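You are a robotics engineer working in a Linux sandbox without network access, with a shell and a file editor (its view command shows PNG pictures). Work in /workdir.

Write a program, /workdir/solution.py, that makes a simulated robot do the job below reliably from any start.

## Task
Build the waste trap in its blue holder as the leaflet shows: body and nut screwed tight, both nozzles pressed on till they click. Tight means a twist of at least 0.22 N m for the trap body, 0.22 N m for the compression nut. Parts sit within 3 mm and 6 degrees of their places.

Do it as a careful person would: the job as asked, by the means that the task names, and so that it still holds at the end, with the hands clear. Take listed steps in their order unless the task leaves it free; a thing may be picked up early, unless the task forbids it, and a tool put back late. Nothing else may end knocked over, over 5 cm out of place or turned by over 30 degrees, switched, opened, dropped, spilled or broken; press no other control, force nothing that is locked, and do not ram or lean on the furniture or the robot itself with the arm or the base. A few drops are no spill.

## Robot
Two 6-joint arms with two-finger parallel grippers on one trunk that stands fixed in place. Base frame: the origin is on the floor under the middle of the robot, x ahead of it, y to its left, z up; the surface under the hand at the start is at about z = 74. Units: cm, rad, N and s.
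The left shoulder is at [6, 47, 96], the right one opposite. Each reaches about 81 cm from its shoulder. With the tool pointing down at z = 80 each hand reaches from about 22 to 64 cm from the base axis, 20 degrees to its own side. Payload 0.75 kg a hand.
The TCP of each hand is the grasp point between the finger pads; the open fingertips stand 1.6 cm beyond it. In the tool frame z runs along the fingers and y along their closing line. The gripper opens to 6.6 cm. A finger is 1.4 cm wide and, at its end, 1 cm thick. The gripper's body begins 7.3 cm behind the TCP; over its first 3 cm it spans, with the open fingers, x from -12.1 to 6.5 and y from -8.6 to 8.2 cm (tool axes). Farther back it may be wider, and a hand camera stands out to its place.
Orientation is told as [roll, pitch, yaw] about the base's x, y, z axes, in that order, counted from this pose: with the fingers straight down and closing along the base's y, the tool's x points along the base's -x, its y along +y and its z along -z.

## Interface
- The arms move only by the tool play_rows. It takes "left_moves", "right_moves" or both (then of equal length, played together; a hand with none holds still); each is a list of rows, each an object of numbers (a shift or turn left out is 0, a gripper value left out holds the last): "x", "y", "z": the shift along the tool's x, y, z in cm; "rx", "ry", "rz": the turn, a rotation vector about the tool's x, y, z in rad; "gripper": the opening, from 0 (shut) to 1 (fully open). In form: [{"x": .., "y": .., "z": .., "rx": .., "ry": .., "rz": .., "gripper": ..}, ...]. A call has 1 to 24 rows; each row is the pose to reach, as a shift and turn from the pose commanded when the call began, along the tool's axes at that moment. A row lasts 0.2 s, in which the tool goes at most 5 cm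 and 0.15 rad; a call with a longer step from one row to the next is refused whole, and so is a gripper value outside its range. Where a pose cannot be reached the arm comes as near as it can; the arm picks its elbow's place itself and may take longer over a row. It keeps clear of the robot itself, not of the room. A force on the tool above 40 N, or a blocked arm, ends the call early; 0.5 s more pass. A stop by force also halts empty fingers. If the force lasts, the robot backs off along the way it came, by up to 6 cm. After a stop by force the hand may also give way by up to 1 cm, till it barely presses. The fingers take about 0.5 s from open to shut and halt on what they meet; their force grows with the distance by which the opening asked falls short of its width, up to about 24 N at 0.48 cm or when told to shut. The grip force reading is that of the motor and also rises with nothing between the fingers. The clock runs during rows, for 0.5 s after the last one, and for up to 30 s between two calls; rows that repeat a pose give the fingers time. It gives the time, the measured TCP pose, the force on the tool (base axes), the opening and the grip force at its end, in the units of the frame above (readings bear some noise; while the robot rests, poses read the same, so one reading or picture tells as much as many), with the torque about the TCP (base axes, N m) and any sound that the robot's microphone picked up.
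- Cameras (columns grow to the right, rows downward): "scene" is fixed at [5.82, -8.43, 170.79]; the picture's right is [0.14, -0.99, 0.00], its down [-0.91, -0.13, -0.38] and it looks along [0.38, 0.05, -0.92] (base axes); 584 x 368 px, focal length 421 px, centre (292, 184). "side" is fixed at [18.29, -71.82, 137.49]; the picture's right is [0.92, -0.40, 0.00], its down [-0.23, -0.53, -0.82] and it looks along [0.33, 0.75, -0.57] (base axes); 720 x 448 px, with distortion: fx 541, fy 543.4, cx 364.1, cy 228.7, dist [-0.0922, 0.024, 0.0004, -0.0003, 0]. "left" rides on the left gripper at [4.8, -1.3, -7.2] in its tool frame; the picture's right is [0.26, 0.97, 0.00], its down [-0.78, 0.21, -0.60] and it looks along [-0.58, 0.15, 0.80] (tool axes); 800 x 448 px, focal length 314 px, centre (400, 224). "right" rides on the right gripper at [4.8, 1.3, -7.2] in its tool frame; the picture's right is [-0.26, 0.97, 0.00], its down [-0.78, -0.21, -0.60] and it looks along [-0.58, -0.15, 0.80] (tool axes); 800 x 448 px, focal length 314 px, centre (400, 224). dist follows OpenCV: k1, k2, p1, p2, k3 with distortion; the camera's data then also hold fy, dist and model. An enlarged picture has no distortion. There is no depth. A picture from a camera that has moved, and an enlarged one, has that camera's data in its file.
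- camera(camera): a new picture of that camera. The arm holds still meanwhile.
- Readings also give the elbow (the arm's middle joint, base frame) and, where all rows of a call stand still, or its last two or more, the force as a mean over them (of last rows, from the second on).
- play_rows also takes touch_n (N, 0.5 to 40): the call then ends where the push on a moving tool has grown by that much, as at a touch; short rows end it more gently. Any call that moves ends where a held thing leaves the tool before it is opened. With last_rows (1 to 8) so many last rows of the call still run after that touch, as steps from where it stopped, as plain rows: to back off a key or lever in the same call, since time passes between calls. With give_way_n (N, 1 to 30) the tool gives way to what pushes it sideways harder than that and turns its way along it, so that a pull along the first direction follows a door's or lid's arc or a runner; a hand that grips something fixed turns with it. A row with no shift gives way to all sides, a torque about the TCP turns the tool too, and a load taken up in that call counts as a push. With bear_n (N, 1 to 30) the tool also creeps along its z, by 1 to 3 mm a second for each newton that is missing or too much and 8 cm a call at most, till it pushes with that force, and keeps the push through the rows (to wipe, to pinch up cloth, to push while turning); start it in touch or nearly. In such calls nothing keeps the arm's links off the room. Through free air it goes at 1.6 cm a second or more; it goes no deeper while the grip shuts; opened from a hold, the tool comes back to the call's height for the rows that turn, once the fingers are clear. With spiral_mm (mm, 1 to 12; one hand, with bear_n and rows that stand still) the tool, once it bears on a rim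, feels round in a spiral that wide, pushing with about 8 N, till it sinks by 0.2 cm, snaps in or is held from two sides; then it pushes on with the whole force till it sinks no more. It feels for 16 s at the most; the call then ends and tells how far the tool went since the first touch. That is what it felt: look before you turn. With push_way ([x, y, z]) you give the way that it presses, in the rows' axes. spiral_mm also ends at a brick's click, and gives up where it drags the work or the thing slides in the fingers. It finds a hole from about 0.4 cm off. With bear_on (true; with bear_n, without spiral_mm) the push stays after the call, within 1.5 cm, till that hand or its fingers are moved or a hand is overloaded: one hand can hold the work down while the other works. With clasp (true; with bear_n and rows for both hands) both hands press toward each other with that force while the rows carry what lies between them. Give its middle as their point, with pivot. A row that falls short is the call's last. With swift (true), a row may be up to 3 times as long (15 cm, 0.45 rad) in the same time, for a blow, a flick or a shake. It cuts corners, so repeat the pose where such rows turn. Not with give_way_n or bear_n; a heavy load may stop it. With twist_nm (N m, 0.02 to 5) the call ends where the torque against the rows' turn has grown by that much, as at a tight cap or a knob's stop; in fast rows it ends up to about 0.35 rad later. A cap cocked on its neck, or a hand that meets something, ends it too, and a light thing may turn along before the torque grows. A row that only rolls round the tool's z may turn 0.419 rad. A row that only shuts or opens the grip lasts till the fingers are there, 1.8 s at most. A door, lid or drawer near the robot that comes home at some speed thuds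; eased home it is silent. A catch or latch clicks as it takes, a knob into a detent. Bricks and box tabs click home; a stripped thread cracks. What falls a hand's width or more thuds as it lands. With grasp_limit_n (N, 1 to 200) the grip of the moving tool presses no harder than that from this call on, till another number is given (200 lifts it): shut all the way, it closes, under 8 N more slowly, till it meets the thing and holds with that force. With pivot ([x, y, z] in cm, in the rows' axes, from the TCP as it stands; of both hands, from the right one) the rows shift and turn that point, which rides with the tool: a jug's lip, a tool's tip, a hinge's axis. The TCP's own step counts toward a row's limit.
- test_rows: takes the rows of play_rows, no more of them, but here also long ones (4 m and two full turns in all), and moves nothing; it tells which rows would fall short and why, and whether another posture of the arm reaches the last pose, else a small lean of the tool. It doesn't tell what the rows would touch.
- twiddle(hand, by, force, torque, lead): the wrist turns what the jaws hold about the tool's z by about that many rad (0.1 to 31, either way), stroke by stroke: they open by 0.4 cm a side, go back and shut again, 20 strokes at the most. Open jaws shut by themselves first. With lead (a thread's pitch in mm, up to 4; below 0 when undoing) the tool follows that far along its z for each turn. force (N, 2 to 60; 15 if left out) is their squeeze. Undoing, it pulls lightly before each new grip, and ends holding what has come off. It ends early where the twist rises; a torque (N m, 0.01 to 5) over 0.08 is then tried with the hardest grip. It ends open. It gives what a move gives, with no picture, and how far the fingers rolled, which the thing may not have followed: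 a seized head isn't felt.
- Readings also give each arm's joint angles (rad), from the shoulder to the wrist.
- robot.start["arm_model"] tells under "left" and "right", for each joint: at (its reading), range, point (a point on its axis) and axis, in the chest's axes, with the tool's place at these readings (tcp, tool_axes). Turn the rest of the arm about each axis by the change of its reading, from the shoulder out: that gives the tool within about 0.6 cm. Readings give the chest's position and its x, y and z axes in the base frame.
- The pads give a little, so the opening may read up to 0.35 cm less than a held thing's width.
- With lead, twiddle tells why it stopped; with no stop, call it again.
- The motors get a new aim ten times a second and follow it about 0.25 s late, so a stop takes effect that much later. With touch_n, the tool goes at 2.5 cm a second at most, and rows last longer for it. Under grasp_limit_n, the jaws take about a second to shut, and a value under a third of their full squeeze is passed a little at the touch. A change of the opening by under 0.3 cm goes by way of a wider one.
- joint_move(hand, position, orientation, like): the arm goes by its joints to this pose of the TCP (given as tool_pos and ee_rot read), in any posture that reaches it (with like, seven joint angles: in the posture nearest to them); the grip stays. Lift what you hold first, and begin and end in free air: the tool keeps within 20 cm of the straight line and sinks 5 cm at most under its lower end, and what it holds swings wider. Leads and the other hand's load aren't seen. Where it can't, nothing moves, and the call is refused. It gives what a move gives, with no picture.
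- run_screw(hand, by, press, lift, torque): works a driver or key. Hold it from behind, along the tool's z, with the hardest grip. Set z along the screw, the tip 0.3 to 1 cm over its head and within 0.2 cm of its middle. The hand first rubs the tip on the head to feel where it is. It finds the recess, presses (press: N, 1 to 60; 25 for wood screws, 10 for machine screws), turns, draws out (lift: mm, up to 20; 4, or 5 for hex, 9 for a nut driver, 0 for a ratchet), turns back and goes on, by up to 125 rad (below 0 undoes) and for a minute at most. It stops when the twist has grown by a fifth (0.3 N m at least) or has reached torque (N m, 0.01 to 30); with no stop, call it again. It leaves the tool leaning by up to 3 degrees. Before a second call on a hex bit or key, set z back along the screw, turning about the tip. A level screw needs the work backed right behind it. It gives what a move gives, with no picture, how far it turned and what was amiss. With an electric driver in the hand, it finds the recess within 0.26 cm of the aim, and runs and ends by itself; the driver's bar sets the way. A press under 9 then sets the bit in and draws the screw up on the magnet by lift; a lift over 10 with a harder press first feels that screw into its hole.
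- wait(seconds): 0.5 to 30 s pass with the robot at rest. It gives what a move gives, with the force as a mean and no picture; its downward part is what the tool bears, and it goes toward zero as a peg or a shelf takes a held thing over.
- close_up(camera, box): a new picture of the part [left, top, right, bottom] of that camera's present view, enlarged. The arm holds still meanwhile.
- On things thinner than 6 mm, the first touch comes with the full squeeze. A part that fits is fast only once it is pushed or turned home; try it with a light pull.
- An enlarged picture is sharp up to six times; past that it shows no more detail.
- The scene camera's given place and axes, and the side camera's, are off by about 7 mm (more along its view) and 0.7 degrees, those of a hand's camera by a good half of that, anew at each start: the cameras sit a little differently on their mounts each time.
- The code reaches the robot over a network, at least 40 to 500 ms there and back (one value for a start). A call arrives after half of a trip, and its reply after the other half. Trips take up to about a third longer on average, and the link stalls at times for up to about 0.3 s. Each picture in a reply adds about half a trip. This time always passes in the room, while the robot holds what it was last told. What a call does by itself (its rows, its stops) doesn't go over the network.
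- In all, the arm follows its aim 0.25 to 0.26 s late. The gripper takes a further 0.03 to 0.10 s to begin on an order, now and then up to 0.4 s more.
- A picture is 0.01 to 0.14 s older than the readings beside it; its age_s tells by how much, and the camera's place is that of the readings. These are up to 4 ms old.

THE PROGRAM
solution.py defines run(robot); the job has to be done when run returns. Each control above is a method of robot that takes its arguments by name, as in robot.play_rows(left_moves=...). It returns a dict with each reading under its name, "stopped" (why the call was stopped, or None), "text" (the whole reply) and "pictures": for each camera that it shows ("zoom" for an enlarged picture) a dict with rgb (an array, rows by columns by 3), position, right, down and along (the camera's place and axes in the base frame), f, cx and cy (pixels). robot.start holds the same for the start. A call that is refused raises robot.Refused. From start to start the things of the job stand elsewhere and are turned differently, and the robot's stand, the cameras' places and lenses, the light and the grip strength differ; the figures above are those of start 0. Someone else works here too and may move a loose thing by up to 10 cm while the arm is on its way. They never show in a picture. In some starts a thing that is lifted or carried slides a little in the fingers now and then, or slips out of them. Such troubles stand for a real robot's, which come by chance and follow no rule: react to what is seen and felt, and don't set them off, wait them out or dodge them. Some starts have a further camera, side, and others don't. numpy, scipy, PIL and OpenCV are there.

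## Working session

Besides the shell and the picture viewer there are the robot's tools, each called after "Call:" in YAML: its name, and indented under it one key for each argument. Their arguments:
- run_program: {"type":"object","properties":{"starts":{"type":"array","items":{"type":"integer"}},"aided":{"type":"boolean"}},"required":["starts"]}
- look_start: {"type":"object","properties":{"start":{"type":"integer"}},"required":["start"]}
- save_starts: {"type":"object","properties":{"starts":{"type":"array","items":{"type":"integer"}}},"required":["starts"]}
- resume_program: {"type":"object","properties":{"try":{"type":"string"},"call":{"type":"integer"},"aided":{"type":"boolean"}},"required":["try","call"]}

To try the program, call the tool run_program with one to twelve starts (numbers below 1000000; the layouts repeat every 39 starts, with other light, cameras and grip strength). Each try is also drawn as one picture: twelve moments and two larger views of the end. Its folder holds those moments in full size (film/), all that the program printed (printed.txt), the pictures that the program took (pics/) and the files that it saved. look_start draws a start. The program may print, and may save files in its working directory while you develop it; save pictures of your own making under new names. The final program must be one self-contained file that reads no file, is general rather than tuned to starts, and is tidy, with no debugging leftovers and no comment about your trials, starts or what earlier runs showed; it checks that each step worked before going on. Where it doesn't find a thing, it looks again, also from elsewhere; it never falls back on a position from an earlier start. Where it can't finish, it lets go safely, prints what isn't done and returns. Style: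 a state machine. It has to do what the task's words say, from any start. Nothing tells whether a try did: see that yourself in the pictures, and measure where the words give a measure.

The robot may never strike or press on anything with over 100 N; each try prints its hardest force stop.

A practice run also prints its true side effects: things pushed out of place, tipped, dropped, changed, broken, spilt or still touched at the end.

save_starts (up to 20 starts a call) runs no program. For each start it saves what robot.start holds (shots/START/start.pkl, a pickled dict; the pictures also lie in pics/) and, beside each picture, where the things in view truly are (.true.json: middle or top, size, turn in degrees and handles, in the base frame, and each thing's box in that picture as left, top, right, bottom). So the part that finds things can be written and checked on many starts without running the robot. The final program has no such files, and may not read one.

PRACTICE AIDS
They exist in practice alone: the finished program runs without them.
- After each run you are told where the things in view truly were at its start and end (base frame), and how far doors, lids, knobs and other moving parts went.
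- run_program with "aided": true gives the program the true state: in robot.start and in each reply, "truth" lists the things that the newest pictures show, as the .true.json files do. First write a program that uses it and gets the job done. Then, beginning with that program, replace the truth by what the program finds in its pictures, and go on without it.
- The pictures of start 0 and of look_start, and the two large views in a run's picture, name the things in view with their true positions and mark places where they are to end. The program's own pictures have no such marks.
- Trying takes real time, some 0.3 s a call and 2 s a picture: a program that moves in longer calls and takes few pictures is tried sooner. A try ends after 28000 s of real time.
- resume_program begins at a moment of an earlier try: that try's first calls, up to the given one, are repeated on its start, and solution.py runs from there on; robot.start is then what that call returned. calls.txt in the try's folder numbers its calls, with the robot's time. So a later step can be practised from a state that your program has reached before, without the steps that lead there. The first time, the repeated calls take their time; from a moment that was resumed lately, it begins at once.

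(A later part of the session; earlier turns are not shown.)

```bash
cat /tmp/bash_jobs.1000/ca5bf4b87073/stdout | cut -c1-210
```

```text
nozzle
79 20  f365:0.51 f367:0.51 f371:0.42 h374:0.49 h376:0.50 i391:0.45 c401:0.07>0.40(0.66,7d)
79 6  f420:0.55 f422:0.57 f426:0.50 h429:0.53 h431:0.48 c444:0.45
80 6  f407:0.56 f409:0.57 f414:0.52(0.12,0d) h418:0.30>0.51(0.46,0d) h420:0.50 i429:0.49 c439:0.28>0.40(1.10,3d)
80 6  f487:0.00
81 6  f353:0.58 f355:0.56 f361:0.50(0.15,0d) h365:0.53 h367:0.53 c381:0.46
81 6  f384:0.56 f386:0.57 f390:0.54 h394:0.55 h396:0.55 c408:0.50
85 6  f413:0.43(0.14,0d) f415:0.43 f421:0.42(0.16,0d)
85 40  f462:0.44 f464:0.40 f468:0.28>0.34(0.02,8d) h472:0.44 h474:0.43 i494:0.41>0.47(0.16,1d) c504:0.10>0.21(0.96,8d)
86 20  f483:0.52 f485:0.52 f493:0.42 h497:0.47 h499:0.47 c513:0.20>0.48(0.36,2d)
86 6  f516:0.49 f518:0.49 f522:0.43 h525:0.47 h527:0.46 c542:0.35>0.48(0.25,2d)
87 6  f382:0.41 f384:0.42 f389:0.42 h393:0.46(0.13,1d) h395:0.43 c409:0.46(0.15,1d)
87 29  f413:0.44 f415:0.42 f421:0.34 h425:0.43 h427:0.42 c444:0.39
88 40  f454:0.49 f456:0.49 f461:0.36 h464:0.41 h466:0.40 i581:0.35(0.25,2d) c591:0.10
88 -123  f716:0.47(0.13,1d) f718:0.45
90 20  f382:0.48 f384:0.47 f390:0.41(0.26,1d) h394:0.45 h396:0.47 c410:0.50
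90 40  f413:0.46 f415:0.46 f423:0.39>0.49(0.05,7d)
93 20  f384:0.49(0.13,0d) f386:0.46 f390:0.41 h393:0.43 h395:0.45 i412:0.41 c421:0.18>0.42(0.25,5d)
93 6  f425:0.51 f427:0.51 f433:0.43 h437:0.46 h439:0.46 c455:0.29>0.44(0.25,2d)
101 -11  f437:0.54 f439:0.51 f444:0.45 h448:0.48 h450:0.46 c460:0.52(0.13,1d)
101 20  f464:0.47(0.29,1d) f466:0.47 f470:0.46 h473:0.49 h475:0.50 c491:0.21>0.51(0.47,2d)
valve
79 20  f313:0.65(0.14,1d) f315:0.62 f319:0.42 h322:0.45 h324:0.39 c333:0.47
79 11  f337:0.69 f339:0.66 f344:0.57 h348:0.48 h350:0.47 c361:0.51
80 11  f334:0.63 f336:0.63 f341:0.45 h345:0.46 h347:0.48 c355:0.51
80 29  f359:0.60 f361:0.57 f365:0.53(0.22,1d)
81 20  f295:0.64 f297:0.66 f301:0.43 h305:0.45 h307:0.45 c316:0.59
81 40  f320:0.58 f322:0.59 f329:0.49 h333:0.51 h335:0.49 c350:0.61
85 40  f344:0.35 f346:0.29 f354:0.45 h358:0.44 h360:0.44 c371:0.56
85 40  f374:0.01
86 11  f385:0.67 f387:0.67 f391:0.60
86 29  f433:0.58 f435:0.49 f441:0.15>0.53(0.48,2d)
87 20  f326:0.64 f328:0.65 f334:0.53(0.13,1d) h338:0.53 h340:0.52 c350:0.60
87 11  f353:0.65 f355:0.64 f360:0.47 h364:0.45 h366:0.47 c378:0.59
88 40  f311:0.50>0.56(0.23,3d) f313:0.41 f321:0.39 h325:0.41 h327:0.39 c341:0.48
88 29  f345:0.60 f347:0.54 f352:0.45(0.23,2d)
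90 11  f327:0.63 f329:0.65 f333:0.53(0.26,1d) h337:0.52 h339:0.52 c350:0.52
90 20  f353:0.66 f355:0.68 f360:0.50 h364:0.51>0.57(0.26,1d) h366:0.56 c378:0.58
93 20  f333:0.65 f335:0.65 f339:0.43 h342:0.49 h344:0.47 c354:0.43
93 11  f357:0.62 f359:0.64 f363:0.51 h367:0.41 h369:0.43 c381:0.48
101 11  f386:0.60 f388:0.64 f393:0.47(0.13,1d) h397:0.48 h399:0.50 c410:0.53
101 11  f414:0.64 f416:0.64 f420:0.49 h424:0.50 h426:0.47 c434:0.46
bottom
79 11  c14:0.49 f16:0.59 f18:0.59 f22:0.52 h26:0.53 h28:0.55 c39:0.61
85 11  c16:0.49 f19:0.49 f21:0.52 f25:0.45 h28:0.48 h30:0.50 c41:0.45
87 11  c14:0.48 f17:0.58 f19:0.57 f23:0.52 h26:0.56 h28:0.57 c37:0.62
88 11  c16:0.51 f19:0.51 f21:0.48 f25:0.47 h28:0.49 h30:0.49 c40:0.38
90 11  c16:0.54 f19:0.59 f21:0.58 f25:0.48 h28:0.56 h30:0.57 c41:0.63
catcher
79 6  f42:0.48 f44:0.45 f49:0.41(0.13,0d) h53:0.41 h55:0.41 c68:0.44
85 6  f44:0.50 f46:0.46 f50:0.37 h53:0.40 h55:0.39 c66:0.41(0.15,0d)
87 6  f41:0.46(0.13,0d) f43:0.44 f48:0.39 h51:0.42 h53:0.40 c68:0.43
88 6  f42:0.47 f44:0.43 f48:0.40 h52:0.42 h54:0.40 c65:0.38
90 6  f44:0.50 f46:0.47 f50:0.40 h53:0.42 h55:0.39 c68:0.43
seal
79 6  f71:0.71(0.17,0d) f73:0.66 f77:0.85 h80:0.83 h82:0.81 c94:0.66
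85 6  f70:0.62 f72:0.65 f79:0.81 h83:0.78 h85:0.78 c96:0.79
87 6  f71:0.70 f73:0.67 f79:0.78>0.84(0.20,4d) h82:0.79 h84:0.80 c103:0.60
88 6  f68:0.68(0.14,0d) f70:0.66 f74:0.78(0.12,3d) h77:0.78 h79:0.80 c89:0.76(0.12,0d)
90 6  f72:0.70 f74:0.70 f82:0.80(0.24,1d) h86:0.79 h88:0.76 c101:0.67
body
79 0  f97:0.61 f99:0.61 f106:0.57(0.27,0d) h110:0.54 h112:0.54 c122:0.29>0.45(0.81,0d) s125:0.14(0.16,1d) s140:0.13>0.38(1.18,1d) s153:0.25>0.55(0.55,0d) c171:0.54
85 0  f99:0.51(0.13,0d) f101:0.57 f105:0.42>0.51(0.39,1d) h110:0.49 h112:0.48 c122:0.25>0.36(0.80,0d) s125:0.12(0.22,1d) s140:0.14>0.33(1.23,1d) s153:0.22>0.34(0.75,1d) c171:0.33>0.45
87 0  f106:0.59 f108:0.58 f114:0.55(0.25,0d) h118:0.54 h120:0.54 c130:0.36(0.77,0d) s133:0.15>0.28(2.55,14d) s147:0.11>0.25(2.00,4d) s160:0.26(0.17,0d) c180:0.53
88 0  f92:0.49(0.13,1d) f94:0.54 f99:0.49(0.27,1d) h103:0.53 h105:0.51 c115:0.48>0.60(0.77,1d) s118:0.10>0.17(1.44,6d) s132:0.11>0.38(1.24,6d) s147:0.40(0.21,0d) c165:0.34>0.49
90 0  f104:0.65 f106:0.65 f110:0.61(0.22,0d) h115:0.56(0.29,1d) h117:0.55 c128:0.39(0.79,0d) s131:0.16>0.48(2.38,1d) s145:0.14>0.49(1.70,1d) s160:0.22>0.51(0.57,1d) c179:0.54
cone
79 20  f175:0.23>0.66(0.51,21d)
85 16  f176:0.70 f178:0.65 f182:0.62 h186:0.63 h188:0.65 c198:0.68
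87 29  f184:0.64 f186:0.55 f190:0.54 h194:0.60 h196:0.60 c205:0.64
88 20  f169:0.68 f171:0.62 f177:0.62 h180:0.61 h182:0.62 c192:0.68
90 35  f183:0.23>0.64(0.46,18d)
nut
79 0  f203:0.64 f205:0.61 f210:0.54(0.14,0d) h214:0.49 h216:0.45 c227:0.67(0.73,0d)
85 11  f202:0.49 f204:0.47 f210:0.38(0.11,2d) h214:0.46 h216:0.38 c227:0.61(0.73,0d) s230:0.10>0.63(2.54,11d) s246:0.14>0.60(1.30,1d) s259:0.56(0.27,1d) c281:0.52
87 11  f209:0.52 f211:0.46 f215:0.44 h218:0.48 h220:0.41 c231:0.67(0.72,0d) s234:0.07>0.62(2.62,11d) s247:0.07>0.57(2.10,1d) s261:0.54(0.12,0d) c281:0.57
88 0  f196:0.50>0.56(0.25,7d) f198:0.30>0.37(0.41,6d) f202:0.18>0.37(0.79,12d) h206:0.42 h208:0.35 c217:0.52(0.74,0d) s220:0.09>0.59(2.55,0d) s233:0.13>0.58(1.82,0d) s248:0.61 c266:0.55
90 6  f217:0.53 f219:0.48 f224:0.36(0.19,1d) h228:0.52(0.26,0d) h230:0.43 c239:0.67(0.77,0d) s242:0.06>0.60(2.43,6d) s255:0.23>0.65(1.75,1d) s271:0.58(0.20,0d) c291:0.58
pipe
79 20  f283:0.61(0.18,0d) f285:0.56 f291:0.48 h294:0.59 h296:0.61 c309:0.64
79 6  f447:0.65 f449:0.64 c458:0.63(0.14,1d)
85 29  f285:0.60 f287:0.54 f295:0.53(0.31,1d)
85 20  f308:0.54 f310:0.55 f318:0.50(0.22,0d) h321:0.46 h323:0.47 c341:0.53
87 29  f285:0.53 f287:0.51 f292:0.47(0.22,1d) h295:0.48 h297:0.44 c321:0.55(0.12,0d)
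88 29  f270:0.59(0.12,0d)
90 29  f295:0.66(0.41,1d) f297:0.64 f305:0.20>0.50(0.44,1d) h308:0.51 h310:0.50 c323:0.46
90 0  f478:0.38>0.64 f480:0.64 c493:0.67
washer
87 42  f448:0.17>0.67(0.65,24d)
90 50  f498:0.67 f500:0.52 f507:0.51 h510:0.57 h512:0.55 c524:0.68
```

```bash
cd /workdir/dev; ls; wc -l p[0-9a-z]_*.py; cat p0_head.py p1_solid.py
```

```text
P.json
ba.py
bak
br.sh
data.py
devhook.py
ed.py
exp1.py
kin.py
lg.sh
lib.py
mk.sh
mont.py
nt.py
old
p0_head.py
p1_solid.py
p2_fit.py
p4_shapes.py
p5_find.py
p6_linkage.py
p7_arm.py
p8_room.py
p9_plan.py
pa_job.py
plantest.py
pt.sh
replay.py
rt.py
sh.py
shapes0.py
show.py
tr.py
viz.py
why.py
xlib.py
  104 p0_head.py
  158 p1_solid.py
  284 p2_fit.py
   80 p4_shapes.py
  222 p5_find.py
   55 p6_linkage.py
  187 p7_arm.py
  164 p8_room.py
  256 p9_plan.py
  485 pa_job.py
 1995 total
"""Builds the waste trap in its holder, step by step as the leaflet shows.

Units are cm, rad, N and s. Poses are 4 x 4 matrices in the base frame unless said otherwise.
"""
import itertools

import cv2
import numpy as np
from scipy import ndimage
from scipy.spatial import ConvexHull
from scipy.spatial.transform import Rotation

TABLE = 74.0
UP = np.array([0.0, 0.0, 1.0])


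class Trouble(Exception):
    """Something has not gone as it should."""


# ---------------------------------------------------------------- poses

def rot_x(a):
    c, s = np.cos(a), np.sin(a)
    return np.array([[1, 0, 0], [0, c, -s], [0, s, c]])


def rot_y(a):
    c, s = np.cos(a), np.sin(a)
    return np.array([[c, 0, s], [0, 1, 0], [-s, 0, c]])


def rot_z(a):
    c, s = np.cos(a), np.sin(a)
    return np.array([[c, -s, 0], [s, c, 0], [0, 0, 1]])


def rot_exp(w):
    return cv2.Rodrigues(np.array(w, float))[0]


def rot_log(R):
    return Rotation.from_matrix(R).as_rotvec()


def pose(p=(0, 0, 0), R=None):
    T = np.eye(4)
    T[:3, 3] = p
    if R is not None:
        T[:3, :3] = R
    return T


def inverse(T):
    return pose(-T[:3, :3].T @ T[:3, 3], T[:3, :3].T)


def carry(T, points):
    return np.asarray(points, float) @ T[:3, :3].T + T[:3, 3]


def twist(T):
    """Shift and rotation vector of a pose, as six numbers."""
    return np.concatenate([T[:3, 3], rot_log(T[:3, :3])])


def untwist(x):
    return pose(x[:3], rot_exp(x[3:]))


def adjoint(T):
    """Carries a small shift and turn from the axes of the pose T into those of its parent."""
    R = T[:3, :3]
    return np.block([[R, np.cross(T[:3, 3], R.T).T], [np.zeros((3, 3)), R]])


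def shifted(T, d):
    return pose(T[:3, 3] + d, T[:3, :3])


def unit(v):
    v = np.asarray(v, float)
    return v / (np.linalg.norm(v, axis=-1, keepdims=True) + 1e-12)


def wrap(a, period=2 * np.pi):
    return (a + period / 2) % period - period / 2


def swing(a, b):
    """The smallest rotation that takes direction a to direction b."""
    a, b = unit(a), unit(b)
    n = np.cross(a, b)
    return rot_exp(unit(n) * np.arctan2(np.linalg.norm(n), a @ b))


def heading(T):
    return np.arctan2(T[1, 0], T[0, 0])


def lean(T):
    return np.arccos(np.clip(T[2, 2], -1, 1))


# ---------------------------------------------------------------- shapes

(NOTHING, MAT, SLATE, SAGE, WHITE, GREY, YELLOW, RED, GREEN, BLUE, BLACK, STEEL) = range(12)


class Lathe:
    """A piece turned about its z axis. The profile runs outward along the foot, up, and in again."""

    def __init__(self, profile, paint, at=None):
        self.paint, self.at = paint, np.eye(4) if at is None else at
        profile = np.array(profile, float)
        self.a, self.b = profile, np.roll(profile, -1, axis=0)
        run = self.b - self.a
        self.normal = unit(np.stack([run[:, 1], -run[:, 0]], axis=1))
        self.real = np.maximum(self.a[:, 0], self.b[:, 0]) > 1e-6
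        ring = [[np.cos(t), np.sin(t)] for t in np.arange(12) * np.pi / 6]
        line = np.vstack([np.linspace(a, b, int(np.linalg.norm(b - a) / 2.5) + 2)[:-1] for a, b in zip(self.a, self.b)])
        self.corners = carry(self.at, [[r * c, r * s, z] for r, z in line for c, s in ring])

    def cast(self, eye, rays):
        """Distance to the first hit of each ray, and the surface normal there."""
        o, d = carry(inverse(self.at), eye), rays @ self.at[:3, :3]
        a, b, n = self.a[self.real], self.b[self.real], self.normal[self.real]
        flat = np.abs(n[:, 0]) < 1e-6
        slope = -n[:, 1] / np.where(flat, 1, n[:, 0])
        r0, dr = a[:, 0] + slope * (o[2] - a[:, 1]), slope * d[:, 2:]
        dd, od = (d[:, :2] ** 2).sum(axis=1, keepdims=True), (d[:, :2] @ o[:2])[:, None]
        A, B, C = dd - dr * dr, od - r0 * dr, o[:2] @ o[:2] - r0 * r0
        with np.errstate(all="ignore"):
            t = (-B - np.sign(n[:, 0]) * np.sqrt(B * B - A * C)) / A
            t = np.where(flat, (a[:, 1] - o[2]) / d[:, 2:], t)
            r, z = np.sqrt(o[:2] @ o[:2] + 2 * od * t + dd * t * t), o[2] + t * d[:, 2:]
            run = b - a
            share = ((r - a[:, 0]) * run[:, 0] + (z - a[:, 1]) * run[:, 1]) / (run ** 2).sum(axis=1)
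            on = np.abs((r - a[:, 0]) * n[:, 0] + (z - a[:, 1]) * n[:, 1]) < 1e-3
            t = np.where(on & (share >= 0) & (share <= 1) & (t > 0), t, np.inf)
        k = t.argmin(axis=1)
        t = t[np.arange(len(k)), k]
        out = unit((o + np.where(np.isfinite(t), t, 0)[:, None] * d)[:, :2])
        return t, np.column_stack([out * n[k, :1], n[k, 1]]) @ self.at[:3, :3].T

    def distance(self, points):
        """How far points are from the piece, with its hollows filled."""
        local, outer = carry(inverse(self.at), points), self.normal[:, 0] > 0.05
        a, b = self.a[outer], self.b[outer]
        beside = np.hypot(local[:, :1], local[:, 1:2]) - np.maximum(a[:, 0], b[:, 0])
        beyond = np.maximum(a[:, 1] - local[:, 2:], local[:, 2:] - b[:, 1])
        inside = np.minimum(np.maximum(beside, beyond), 0)
        return (np.hypot(np.maximum(beside, 0), np.maximum(beyond, 0)) + inside).min(axis=1)

    def edges(self, eye, gap):
        """Points and tangents along the creases and outlines that may show from eye."""
        o = carry(inverse(self.at), eye)
        far, bearing = np.hypot(o[0], o[1]) + 1e-9, np.arctan2(o[1], o[0])
        points, tangents = [], []
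        for i, ((r, z), n, before) in enumerate(zip(self.a, self.normal, np.roll(self.normal, 1, axis=0))):
            if r > 1e-6:
                count = int(np.clip(2 * np.pi * r / gap, 10, 72))
                t = (np.arange(count) + 0.5) * 2 * np.pi / count
                outward = far * np.cos(t) - r
                front, front_before = (m[0] * outward + m[1] * (o[2] - z) > 0 for m in (n, before))
                t = bearing + t[(front | front_before) if n @ before < 0.6 else (front != front_before)]
                points.append(np.column_stack([r * np.cos(t), r * np.sin(t), np.full(len(t), z)]))
                tangents.append(np.column_stack([-np.sin(t), np.cos(t), 0 * t]))
            run = self.b[i] - self.a[i]
            count = int(min(np.hypot(*run) / gap + 0.5, 24))
            if n[0] > 0.05 and count and abs(c := (r - n[1] * (o[2] - z) / n[0]) / far) < 1:
                rz = self.a[i] + np.outer((np.arange(count) + 0.5) / count, run)
                for t in (bearing + np.arccos(c), bearing - np.arccos(c)):
                    spin = np.array([[np.cos(t), np.sin(t), 0], [0, 0, 1]])
                    points.append(rz @ spin)
                    tangents.append(np.tile(unit(run @ spin), (count, 1)))
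        return carry(self.at, np.vstack(points)), np.vstack(tangents) @ self.at[:3, :3].T


class Block:
    """A convex piece with flat faces. With lines, only these pairs of corners count as its edges."""

    def __init__(self, corners, paint, lines=None):
        self.paint, self.corners = paint, np.array(corners, float)
        hull = ConvexHull(self.corners)
        planes = hull.equations
        self.planes = planes[np.unique(planes.round(5) + 0.0, axis=0, return_index=True)[1]]
        if lines is None:
            lines = sorted({tuple(sorted(set(hull.simplices[i]) & set(hull.simplices[j])))
                            for i, near in enumerate(hull.neighbors) for j in near
                            if planes[i, :3] @ planes[j, :3] < 0.995})
        self.lines = [self.corners[list(ends)] for ends in lines]

    def cast(self, eye, rays):
        toward, height = rays @ self.planes[:, :3].T, self.planes[:, :3] @ eye + self.planes[:, 3]
        with np.errstate(all="ignore"):
            t = -height / toward
        enter = np.where(toward < 0, t, -np.inf)
        first, last = enter.max(axis=1), np.where(toward >= 0, t, np.inf).min(axis=1)
        return np.where((first <= last) & (first > 0), first, np.inf), self.planes[enter.argmax(axis=1), :3]

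    def distance(self, points):
        return (points @ self.planes[:, :3].T + self.planes[:, 3]).max(axis=1)

    def edges(self, eye, gap):
        points, tangents = [np.zeros((0, 3))], [np.zeros((0, 3))]
        for a, b in self.lines:
            count = int(min(np.linalg.norm(b - a) / gap + 0.4, 40))
            points.append(a + np.outer((np.arange(count) + 0.5) / max(count, 1), b - a))
            tangents.append(np.tile(unit(b - a), (count, 1)))
        return np.vstack(points), np.vstack(tangents)


def prism(outline, low, high, paint, lines=None):
    return Block([[x, y, z] for z in (low, high) for x, y in outline], paint, lines)


def box(x0, x1, y0, y1, low, high, paint, lines=None):
    return prism([(x0, y0), (x1, y0), (x1, y1), (x0, y1)], low, high, paint, lines)


def hexagon(radius):
    return [(radius * np.cos(t), radius * np.sin(t)) for t in np.arange(6) * np.pi / 3]


class Solid:
    """A rigid thing made of pieces."""

    def __init__(self, *pieces):
        self.pieces = pieces
        self.corners = np.vstack([piece.corners for piece in pieces])
        self.balls = []
        for piece in pieces:
            middle = (piece.corners.min(axis=0) + piece.corners.max(axis=0)) / 2
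            self.balls.append((middle, 1.05 * np.linalg.norm(piece.corners - middle, axis=1).max()))
        self.middle = (self.corners.min(axis=0) + self.corners.max(axis=0)) / 2
        self.radius = np.linalg.norm(self.corners - self.middle, axis=1).max()

    def edges(self, eye, gap):
        points, tangents = zip(*(piece.edges(eye, gap) for piece in self.pieces))
        return np.vstack(points), np.vstack(tangents)


def cast(placed, eye, rays):
    """What unit rays from eye meet among (solid, pose) pairs: distance, normal, paint and index."""
    n = len(rays)
    depth, normal, paint, index = np.full(n, np.inf), np.zeros((n, 3)), np.zeros(n, int), np.full(n, -1)
    for k, (solid, T) in enumerate(placed):
        o, d = carry(inverse(T), eye), rays @ T[:3, :3]
        for piece, (middle, radius) in zip(solid.pieces, solid.balls):
            to = middle - o
            outside = to @ to - radius ** 2
            near = np.flatnonzero(d @ to > (np.sqrt(outside) if outside > 0 else -np.inf))
            if len(near):
                t, facing = piece.cast(o, d[near])
                first = t < depth[near]
                near = near[first]
                depth[near], normal[near] = t[first], facing[first] @ T[:3, :3].T
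                paint[near], index[near] = piece.paint, k
    return depth, normal, paint, index
```

```bash
cd /workdir/dev; cat p2_fit.py
```

```text
# ---------------------------------------------------------------- fitting shapes to pictures

class Frame:
    """A pose on a parent frame, or in the base frame. With a solid, it is a thing in the room.

    Its spread tells how far a fit may move it from its mean. With no spread it is fixed."""

    def __init__(self, local, parent=None, solid=None):
        self.local, self.parent, self.solid, self.fitted_spread = local, parent, solid, None
        self.believe(None)

    @property
    def T(self):
        return self.parent.T @ self.local if self.parent else self.local

    def chain(self):
        return self.parent.chain() + [self] if self.parent else [self]

    def hang(self, parent):
        """Makes the frame ride on another one from now on, where it is."""
        self.local, self.parent = inverse(parent.T) @ self.T if parent else self.T, parent
        self.believe(None)

    def believe(self, spread):
        """Takes six standard deviations in the frame's own axes, or their covariance."""
        self.mean = self.local
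        self.spread = np.diag(np.square(spread)) if np.ndim(spread) == 1 else spread

    def drift(self):
        return twist(inverse(self.mean) @ self.local)


# For each paint: the range of its log brightness, its two tints, and how far these scatter.
PAINTS = {
    MAT: (4.2, 4.8, 0.103, -0.006, 0.015),
    SLATE: (3.7, 4.7, -0.083, -0.003, 0.02),
    SAGE: (4.4, 5.1, 0.005, 0.028, 0.01),
    WHITE: (4.75, 5.6, 0.038, 0.002, 0.014),
    GREY: (4.1, 4.95, 0.007, -0.002, 0.013),
    YELLOW: (4.3, 5.2, 0.36, 0.073, 0.045),
    RED: (3.8, 4.8, 0.36, -0.14, 0.05),
    GREEN: (3.7, 4.7, -0.083, 0.225, 0.05),
    BLUE: (3.4, 4.8, -0.31, -0.05, 0.06),
    BLACK: (2.0, 4.0, 0.03, 0.003, 0.025),
    STEEL: (4.7, 5.7, 0.01, 0.0, 0.03),
}
MAT_COLOUR = np.array([112.0, 94.0, 80.0])
USUAL_LIGHT = {MAT: 4.62, SLATE: 4.35, SAGE: 4.9, WHITE: 5.08}


def shades(rgb):
    """Log brightness and two tints of colours."""
    r, g, b = np.moveaxis(rgb, -1, 0)
    total = r + g + b + 24
    return np.stack([np.log(total / 3), (r - b) / total, (g - (r + b) / 2) / total], axis=-1)


def likeness(shade, paint, shadow=0.0):
    """From 0 to 1: how well shades suit a paint, which may lie in so deep a shadow."""
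    low, high, a, b, scatter = PAINTS[paint]
    off = ((np.maximum(low - shadow - shade[..., 0], 0) + np.maximum(shade[..., 0] - high, 0)) / 0.15) ** 2
    off = off + ((shade[..., 1] - a) ** 2 + 2 * (shade[..., 2] - b) ** 2) / scatter ** 2
    return 1 / (1 + (off / 5) ** 2)


class View:
    """A picture and the frame of its camera. The gains undo that camera's brightness and colour cast."""

    def __init__(self, picture, camera, gains=(1, 1, 1)):
        self.camera, self.f = camera, picture["f"]
        self.centre = np.array([picture["cx"], picture["cy"]]) - 0.5
        self.rgb = cv2.GaussianBlur(picture["rgb"] * np.float32(gains), (0, 0), 0.6)
        self.size = np.array(self.rgb.shape[1::-1])
        self.shade, self.maps = shades(self.rgb), {}

    def expose(self, room):
        """Brings the picture to the brightness that the paints of the known things usually have."""
        pixels = np.mgrid[8:self.size[0]:20, 8:self.size[1]:20].reshape(2, -1).T
        paint = cast([(thing.solid, thing.T) for thing in room], self.camera.T[:3, 3], self.rays(pixels))[2]
        light = lookup(self.shade, pixels)[:, 0]
        lack = np.concatenate([np.zeros(9)] + [usual - light[paint == known] for known, usual in USUAL_LIGHT.items()])
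        self.rgb = self.rgb * np.float32(np.exp(np.clip(np.median(lack), -0.5, 0.5)))
        self.shade, self.maps = shades(self.rgb), {}

    def map(self, paint, blur=0):
        """Where the picture has that paint."""
        if (paint, blur) not in self.maps:
            self.maps[paint, blur] = (cv2.GaussianBlur(self.map(paint), (0, 0), blur) if blur
                                      else likeness(self.shade, paint).astype(np.float32))
        return self.maps[paint, blur]

    def project(self, points):
        local = carry(inverse(self.camera.T), points)
        return self.centre + self.f * local[..., :2] / np.maximum(local[..., 2:], 1e-3)

    def rays(self, pixels):
        local = np.column_stack([(pixels - self.centre) / self.f, np.ones(len(pixels))])
        return unit(local) @ self.camera.T[:3, :3].T

    def holds(self, pixels, margin=3):
        return ((pixels > margin) & (pixels < self.size - 1 - margin)).all(axis=-1)


def camera_pose(picture):
    axes = np.column_stack([picture[k] for k in ("right", "down", "along")])
    return pose(picture["position"], Rotation.from_matrix(axes).as_matrix())


def lookup(image, pixels):
    """The image's values at any array of pixels, with the channels last."""
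    count = pixels.size // 2
    flat = np.zeros((count // 256 + 1, 256, 2), np.float32)
    flat.reshape(-1, 2)[:count] = pixels.reshape(-1, 2)
    found = cv2.remap(image, flat, None, cv2.INTER_LINEAR, borderMode=cv2.BORDER_REPLICATE)
    found = found.reshape(flat.size // 2, -1)
    return found[:count].reshape(*pixels.shape[:-1], found.shape[1])


class Outline:
    """Points on the edges of one thing that a view should show, and where it does show them."""

    def __init__(self, view, thing, room, spacing=7.0):
        self.view, self.thing = view, thing
        T, eye = thing.T, view.camera.T[:3, 3]
        self.eye = carry(inverse(T), eye)
        self.gap = spacing * np.linalg.norm(self.eye - thing.solid.middle) / view.f
        points, tangents = thing.solid.edges(self.eye, self.gap)
        pixels = view.project(carry(T, points))
        self.kept = np.flatnonzero(view.holds(pixels))
        self.points, self.pixels = points[self.kept], pixels[self.kept]
        if not len(self.kept):
            return
        along = unit(view.project(carry(T, self.points + 0.01 * tangents[self.kept])) - self.pixels)
        self.across = np.column_stack([-along[:, 1], along[:, 0]])
        sides = np.vstack([self.pixels + s * self.across for s in (0, -1.0, 1.0)])
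        depth, normal, paint, index = (a.reshape(3, len(along), *a.shape[1:]) for a in
                                       cast([(t.solid, t.T) for t in room], eye, view.rays(sides)))
        own = np.linalg.norm(carry(T, self.points) - eye, axis=1)
        depth = np.minimum(depth, 1e4)
        mine = index[1:] == room.index(thing)
        shows = (depth[0] > own - 0.15) & mine.any(axis=0) & (mine | (depth[1:] > own - 0.3)).all(axis=0)
        step = ((paint[1] != paint[2]) | (np.abs(depth[1] - depth[2]) > 0.4 + 6 * own / view.f)
                | ((normal[1] * normal[2]).sum(axis=1) < 0.6))
        good = shows & step
        self.kept, self.points, self.pixels = self.kept[good], self.points[good], self.pixels[good]
        flip = (~mine[0] | (mine[1] & (depth[2] < depth[1])))[good, None]
        self.across = np.where(flip, -self.across[good], self.across[good])
        self.inside, self.outside = np.where(flip, paint[:0:-1, good].T, paint[1:, good].T).T

    def __len__(self):
        return len(self.kept)

    def search(self, reach):
        """Finds the likeliest edges within reach pixels across each point."""
        steps = np.arange(-reach - 3, reach + 3.01, 0.5)
        line = self.pixels[:, None] + steps[:, None] * self.across[:, None]
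        along = self.across[:, None, ::-1] * [1, -1]
        colour = sum(lookup(self.view.rgb, line + s * along) for s in (-1.2, 0, 1.2)) / 3
        change = colour[:, 2:] - colour[:, :-2]
        grey = change.mean(axis=2, keepdims=True)
        strength = np.sqrt(grey[..., 0] ** 2 + 3 * ((change - grey) ** 2).sum(axis=2))
        left, middle, right = strength[:, 4:-6], strength[:, 5:-5], strength[:, 6:-4]
        peak = (middle > left) & (middle >= right)
        offset = steps[6:-6] + 0.25 * (left - right) / np.minimum(left - 2 * middle + right, -1e-6) * peak
        score = peak * middle ** 2 / (middle ** 2 + 4.0 ** 2) * (middle / strength.max(axis=1, keepdims=True).clip(1e-3)) ** 0.5
        shade = shades(colour)
        for paint in set(self.inside):
            rows = self.inside == paint
            inner, outer, hollow = (likeness(shade[rows, k:k - 12], paint, shadow)
                                    for k, shadow in ((1, 0.8 * (paint == GREY)), (11, 0.0), (11, 1.5)))
            apart = (self.outside[rows] != paint)[:, None]
            score[rows] *= (0.05 + 0.95 * inner) * np.where(apart, 1 - 0.7 * outer, 0.05 + 0.65 * hollow)
        score *= self.view.holds(line[:, 6:-6], 1)
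        best = np.argsort(-score, axis=1)[:, :4]
        self.offsets, self.scores = np.take_along_axis(offset, best, 1), np.take_along_axis(score, best, 1)

    def misfit(self, tolerance):
        """Each point's distance from its best edge, and the weight that it deserves."""
        moved = ((self.view.project(carry(self.thing.T, self.points)) - self.pixels) * self.across).sum(axis=1)
        miss = moved[:, None] - self.offsets
        weight = self.scores / (1 + (miss / tolerance) ** 2) ** 2
        best = np.arange(len(miss)), weight.argmax(axis=1)
        return miss[best], weight[best]

    def local(self):
        return carry(inverse(self.view.camera.T) @ self.thing.T, self.points)

    def pull(self):
        """How each point's pixel moves across its edge as the point moves before the camera."""
        local = self.local()
        slant = (self.across * local[:, :2]).sum(axis=1) / local[:, 2]
        return np.column_stack([self.across, -slant]) * (self.view.f / local[:, 2:])

    def motions(self):
        """For each loose frame, how its six freedoms move each point before the camera."""
        local, found = self.local(), {}
        for end, sign in ((self.thing, 1), (self.view.camera, -1)):
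            for frame in loose_frames([end]):
                T = inverse(self.view.camera.T) @ frame.T
                axes = np.broadcast_to(T[:3, :3].T, (len(local), 3, 3))
                motion = np.concatenate([axes, np.cross(axes, (local - T[:3, 3])[:, None])], axis=1)
                found[frame] = found.get(frame, 0) + sign * motion
        return found

    def slopes(self):
        pull = self.pull()
        return {frame: np.einsum("nij,nj->ni", motion, pull) for frame, motion in self.motions().items()}


def loose_frames(ends):
    return list(dict.fromkeys(frame for end in ends for frame in end.chain() if frame.spread is not None))


def adjust(outlines, frames, tolerance, noise=1.5):
    """One Gauss-Newton step of the frames toward the edges found and toward their beliefs."""
    place = {frame: slice(6 * i, 6 * i + 6) for i, frame in enumerate(frames)}
    H, g = np.zeros((6 * len(frames),) * 2), np.zeros(6 * len(frames))
    for frame, at in place.items():
        H[at, at] = np.linalg.inv(frame.spread)
        g[at] = H[at, at] @ frame.drift()
    for outline in outlines:
        miss, weight = outline.misfit(tolerance)
        weight = weight / max(noise, tolerance) ** 2
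        slopes = {frame: slope for frame, slope in outline.slopes().items() if frame in place}
        for frame, slope in slopes.items():
            g[place[frame]] += slope.T @ (weight * miss)
            for other, other_slope in slopes.items():
                H[place[frame], place[other]] += slope.T @ (weight[:, None] * other_slope)
    covariance = np.linalg.inv(H)
    for frame, at in place.items():
        frame.local, frame.fitted_spread = frame.local @ untwist(-covariance[at] @ g), covariance[at, at]


def fit(views, things, room, reaches=(10, 5, 3), frames=None):
    """Moves the loose frames until the things' edges lie on those in the views."""
    if frames is None:
        frames = loose_frames([view.camera for view in views] + list(things))
    for reach in reaches:
        outlines = [o for view in views for thing in things if len(o := Outline(view, thing, room))]
        for outline in outlines:
            outline.search(reach)
        for share in (0.7, 0.5, 0.35, 0.25):
            adjust(outlines, frames, max(share * reach, 0.8))


def align(view, things, room, frame, seed=0, blurs=(12, 8, 5, 3, 2), tries=400):
    """Searches one frame's whole spread for the pose that puts the things' outlines on their paints."""
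    dice, centre, scatter = np.random.default_rng(seed), np.zeros(6), frame.spread
    for blur in blurs:
        steps = dice.multivariate_normal(centre, scatter, tries, method="eigh")
        steps[0], score = centre, np.zeros(tries)
        for thing in things:
            outline = Outline(view, thing, room, 9.0)
            if not len(outline) or not (rim := outline.inside != outline.outside).any():
                continue
            local = outline.local()[rim] + np.einsum("ki,nij->knj", steps, outline.motions()[frame][rim])
            pixels = view.centre + view.f * local[..., :2] / np.maximum(local[..., 2:], 0.5)
            for paint in set(outline.inside[rim]):
                rows = outline.inside[rim] == paint
                aside, image = (1 + 0.7 * blur) * outline.across[rim][rows], view.map(paint, blur)
                step = lookup(image, pixels[:, rows] - aside) - lookup(image, pixels[:, rows] + aside)
                score += step.sum(axis=(1, 2)) / np.sqrt(rim.sum() + 10)
        drift = frame.drift() + steps
        best = steps[np.argsort(0.02 * (drift @ np.linalg.inv(frame.spread) * drift).sum(axis=1) - score)[:tries // 16]]
        frame.local = frame.local @ untwist(best[:5].mean(axis=0))
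        scatter = 1.5 * np.cov(best.T) + 0.1 * scatter


def guesses(view, things, room, frame, count=3, reach=24, tries=3000):
    """A few different poses within one frame's spread that bring the things' outlines onto edges."""
    steps = np.random.default_rng(0).multivariate_normal(np.zeros(6), frame.spread, tries, method="eigh")
    score, moves = np.zeros(tries), [np.zeros((tries, 1))]
    for outline in (o for thing in things if len(o := Outline(view, thing, room))):
        outline.search(reach)
        moves.append(steps @ outline.slopes()[frame].T)
        miss = moves[-1][..., None] - outline.offsets
        score += (outline.scores / (1 + (miss / 3) ** 2) ** 2).max(axis=2).sum(axis=1)
    moves, found = np.hstack(moves), []
    for _ in range(count):
        found.append(frame.local @ untwist(steps[best := score.argmax()]))
        score[np.sqrt(np.mean((moves - moves[best]) ** 2, axis=1)) < 3] = -1
    return found
```

```bash
cd /workdir/dev; cat p4_shapes.py p6_linkage.py
```

```text
# ---------------------------------------------------------------- the things of the job, z = 0 at the foot

def turned(paint, *profile, at=None):
    return Lathe(profile, paint, at)


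def holder_shape():
    wall = [(3.92, 1.2), (3.92, 2.82), (2.8, 2.82), (2.61, 2.65), (2.61, 1.2)]
    sides = [Block([(*hexagon(r)[j], z) for r, z in wall for j in (k - 1, k)], SLATE) for k in range(6)]
    screws = [turned(STEEL, (0, 1.1), (0.3, 1.1), (0.3, 1.42), (0, 1.42), at=pose((x, y, 0)))
              for x in (-4, 4) for y in (-5, 5)]
    return Solid(box(-4.98, 4.98, -5.97, 5.97, 0, 1.2, SLATE), *sides, *screws)


def leaflet_shape():
    """A sheet that leans back from its foot; only its lower edges stand out against the table."""
    sheet = [[(0.525 * z + back, y, z) for back in (0, 0.3) for z in heights for y in (-21, 21)]
             for heights in ((0.1, 10), (10, 26.3))]
    return Solid(Block(sheet[0], WHITE, [(0, 1), (0, 2), (1, 3)]), Block(sheet[1], WHITE, []))


def body_shape():
    shell = turned(WHITE, (2.9, 0), (2.9, 5.77), (2.2, 5.77), (2.2, 7.8), (1.89, 7.8), (1.64, 7.35),
                   (1.64, 5.5), (2.5, 5.5), (2.5, 0))
    outlet = turned(WHITE, (0, 2.51), (1.6, 2.51), (1.6, 4.52), (1.95, 4.52), (1.95, 6), (1.33, 6), (1.33, 3),
                    (0, 3), at=pose((0, 0, 3.48), rot_y(np.pi / 2)))
    return Solid(shell, outlet)


def pipe_shape():
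    tube = turned(WHITE, (1.28, 0), (1.6, 0), (1.6, 10.03), (2.1, 10.03), (2.1, 11.5), (1.28, 11.5))
    sockets = [turned(WHITE, (0, 6.4), (1.255, 6.4), (1.255, 9.5), (0.86, 9.5), (0.86, 8), (0, 8),
                      at=pose((side * 4.8, 0, 0))) for side in (-1, 1)]
    arms = [turned(WHITE, (0, 1.36), (0.91, 1.36), (0.91, 3.9), (0, 3.9),
                   at=pose((0, 0, 7), rot_y(side * np.pi / 2))) for side in (-1, 1)]
    return Solid(tube, *sockets, *arms)


def finger_shape(side):
    """One finger in the tool frame, with y counted from its pad."""
    mirror = [1, side, 1]
    blade = [(0.87, -0.04, 1.6), (0.87, 0.16, 1.6), (-0.11, -0.04, 1.6), (-0.11, 0.16, 1.6),
             (1.78, 0.4, -3), (1.78, 2.18, -3), (-2.11, 0.51, -4), (-2.11, 2.2, -4)]
    root = [(1.8, 0.5, -3), (1.8, 2.3, -3), (-2.3, 0.6, -4), (-2.3, 2.3, -4),
            (-3.4, 0.8, -7.3), (-3.4, 2.4, -7.3), (2.2, 0.7, -7.3), (2.2, 2.4, -7.3)]
    knuckle = [(2 + 1.25 * np.cos(t), y, 1.25 * np.sin(t) - 5.6) for t in np.arange(10) * np.pi / 5
               for y in (0.55, 2.35)]
    return Solid(Block(np.multiply(blade, mirror), BLACK, [(1, 5), (0, 2), (2, 6)]),
                 Block(np.multiply(root, mirror), BLACK, []), Block(np.multiply(knuckle, mirror), BLACK, []))


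FINGERS = {side: finger_shape(side) for side in (1, -1)}

SHAPES = {
    "holder": holder_shape(),
    "mat": Solid(box(-12, 22, -25, 25, -1, -0.5, MAT, [])),
    "neighbours": Solid(*(box(-14, 28, side * near, side * 70, 0, high, NOTHING)
                          for side in (1, -1) for near, high in ((32.5, 2), (37, 8)))),
    "board": Solid(box(-3.6, 3.6, -19, 19, 0, 0.78, SAGE), box(-3.4, 3.4, 14.15, 15.9, 0.78, 1.58, SAGE),
                   turned(SAGE, (0, 0.78), (1.21, 0.78), (1.21, 2.85), (0, 2.85), at=pose((0, -12.5, 0)))),
    "leaflet": leaflet_shape(),
    "bottom": Solid(turned(WHITE, (0, 2.02), (2.82, 2.02), (2.82, 4.06), (2.44, 4.06), (2.44, 5.6), (2.11, 5.6),
                           (2.11, 2.48), (0, 2.48)), prism(hexagon(2.44), 0, 2.02, WHITE)),
    "catcher": Solid(turned(BLUE, (0, 0), (1.85, 0), (1.97, 0.15), (1.97, 2.28), (1.73, 2.28), (1.73, 0.2),
                            (0.355, 0.2), (0.355, 3.78), (0.65, 3.78), (0.65, 5), (0, 5))),
    "seal": Solid(turned(BLACK, (2.57, 0), (2.825, 0), (2.88, 0.055), (2.88, 0.445), (2.825, 0.5), (2.57, 0.5),
                         (2.515, 0.445), (2.515, 0.055))),
    "body": body_shape(),
    "cone": Solid(turned(RED, (1.65, 0), (1.72, 0), (1.87, 0.45), (2.145, 0.45), (2.145, 0.9), (1.68, 0.9))),
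    "nut": Solid(turned(GREY, (2.3, 0), (2.64, 0), (2.64, 2.2), (1.78, 2.2), (1.64, 2.05), (1.64, 1.9),
                        (2.3, 1.9))),
    "pipe": pipe_shape(),
    "valve": Solid(turned(YELLOW, (0, 0), (0.69, 0), (0.8, 0.12), (0.8, 1.47), (0.6, 1.47), (0.6, 2.68),
                          (0.48, 2.8), (0, 2.8))),
    "nozzle": Solid(turned(GREY, (1.3, 0), (1.62, 0), (1.62, 1.3), (1.02, 1.3), (1.05, 3.8), (0.9, 4.4),
                           (0.68, 4.4), (0.68, 1), (1.3, 1))),
    "washer": Solid(turned(GREEN, (0.95, 0), (1.2, 0), (1.2, 0.73), (1.99, 0.73), (1.99, 1.2), (0.95, 1.2))),
}


# ---------------------------------------------------------------- arm geometry

UPPER_ARM, FOREARM, WRIST = np.array([5.955, 0.0, 30.0]), 30.0, 19.97
DOWN = np.diag([-1.0, 1.0, -1.0])


def hand_axes(yaw, pitch=0.0):
    """Tool axes with the fingers down, then swung toward the heading yaw by pitch."""
    return rot_z(yaw) @ rot_y(-pitch) @ DOWN


class Linkage:
    """The six joints of one arm."""

    def __init__(self, model, chest):
        self.shoulder = np.array(model["point"][1]) + chest
        self.sense = -np.sign(model["axis"][0][2])
        self.limits = np.delete(np.array(model["range"]), 2, axis=0)

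    def chain(self, q):
        """Elbow, wrist and tool pose at joint angles q."""
        R = rot_z(-self.sense * q[0]) @ rot_y(q[1])
        elbow = self.shoulder + R @ UPPER_ARM
        R = R @ rot_y(q[2] - np.pi / 2)
        wrist = elbow + FOREARM * R[:, 0]
        R = R @ rot_x(-self.sense * q[3]) @ rot_y(q[4]) @ rot_x(-self.sense * q[5])
        return elbow, wrist, pose(wrist + WRIST * R[:, 0], R @ rot_y(np.pi / 2))

    def tool(self, q):
        return self.chain(q)[2]

    def solve(self, T):
        """Joint angles for a tool pose, elbow up and wrist bent down, or None beyond reach."""
        w = T[:3, 3] - WRIST * T[:3, 2] - self.shoulder
        upper, span = np.linalg.norm(UPPER_ARM), np.linalg.norm(w)
        if not 12 < span < upper + FOREARM - 0.01:
            return None
        bearing, r = np.arctan2(w[1], w[0]), np.hypot(w[0], w[1])
        tip = np.arctan2(r, w[2]) - np.arccos((upper ** 2 + span ** 2 - FOREARM ** 2) / (2 * upper * span))
        slope = np.arctan2(upper * np.cos(tip) - w[2], r - upper * np.sin(tip))
        q1 = tip - np.arctan2(UPPER_ARM[0], UPPER_ARM[2])
        W = (rot_z(bearing) @ rot_y(slope)).T @ T[:3, :3] @ rot_y(-np.pi / 2)
        rolls = np.arctan2(W[1, 0], -W[2, 0]), np.arctan2(W[0, 1], W[0, 2])
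        return np.array([-self.sense * bearing, q1, slope + np.pi / 2 - q1, -self.sense * rolls[0],
                         np.arccos(np.clip(W[0, 0], -1, 1)), -self.sense * rolls[1]])

    def allows(self, q, margin=0.0):
        """Whether q keeps off the joints' stops, a stretched elbow and a straight wrist."""
        inside = (q > self.limits[:, 0] + 0.03 + margin) & (q < self.limits[:, 1] - 0.03 - margin)
        return inside.all() and q[2] > 0.36 + margin and q[4] > 0.15 + margin

    def bearing(self, p):
        return np.arctan2(p[1] - self.shoulder[1], p[0] - self.shoulder[0])
```

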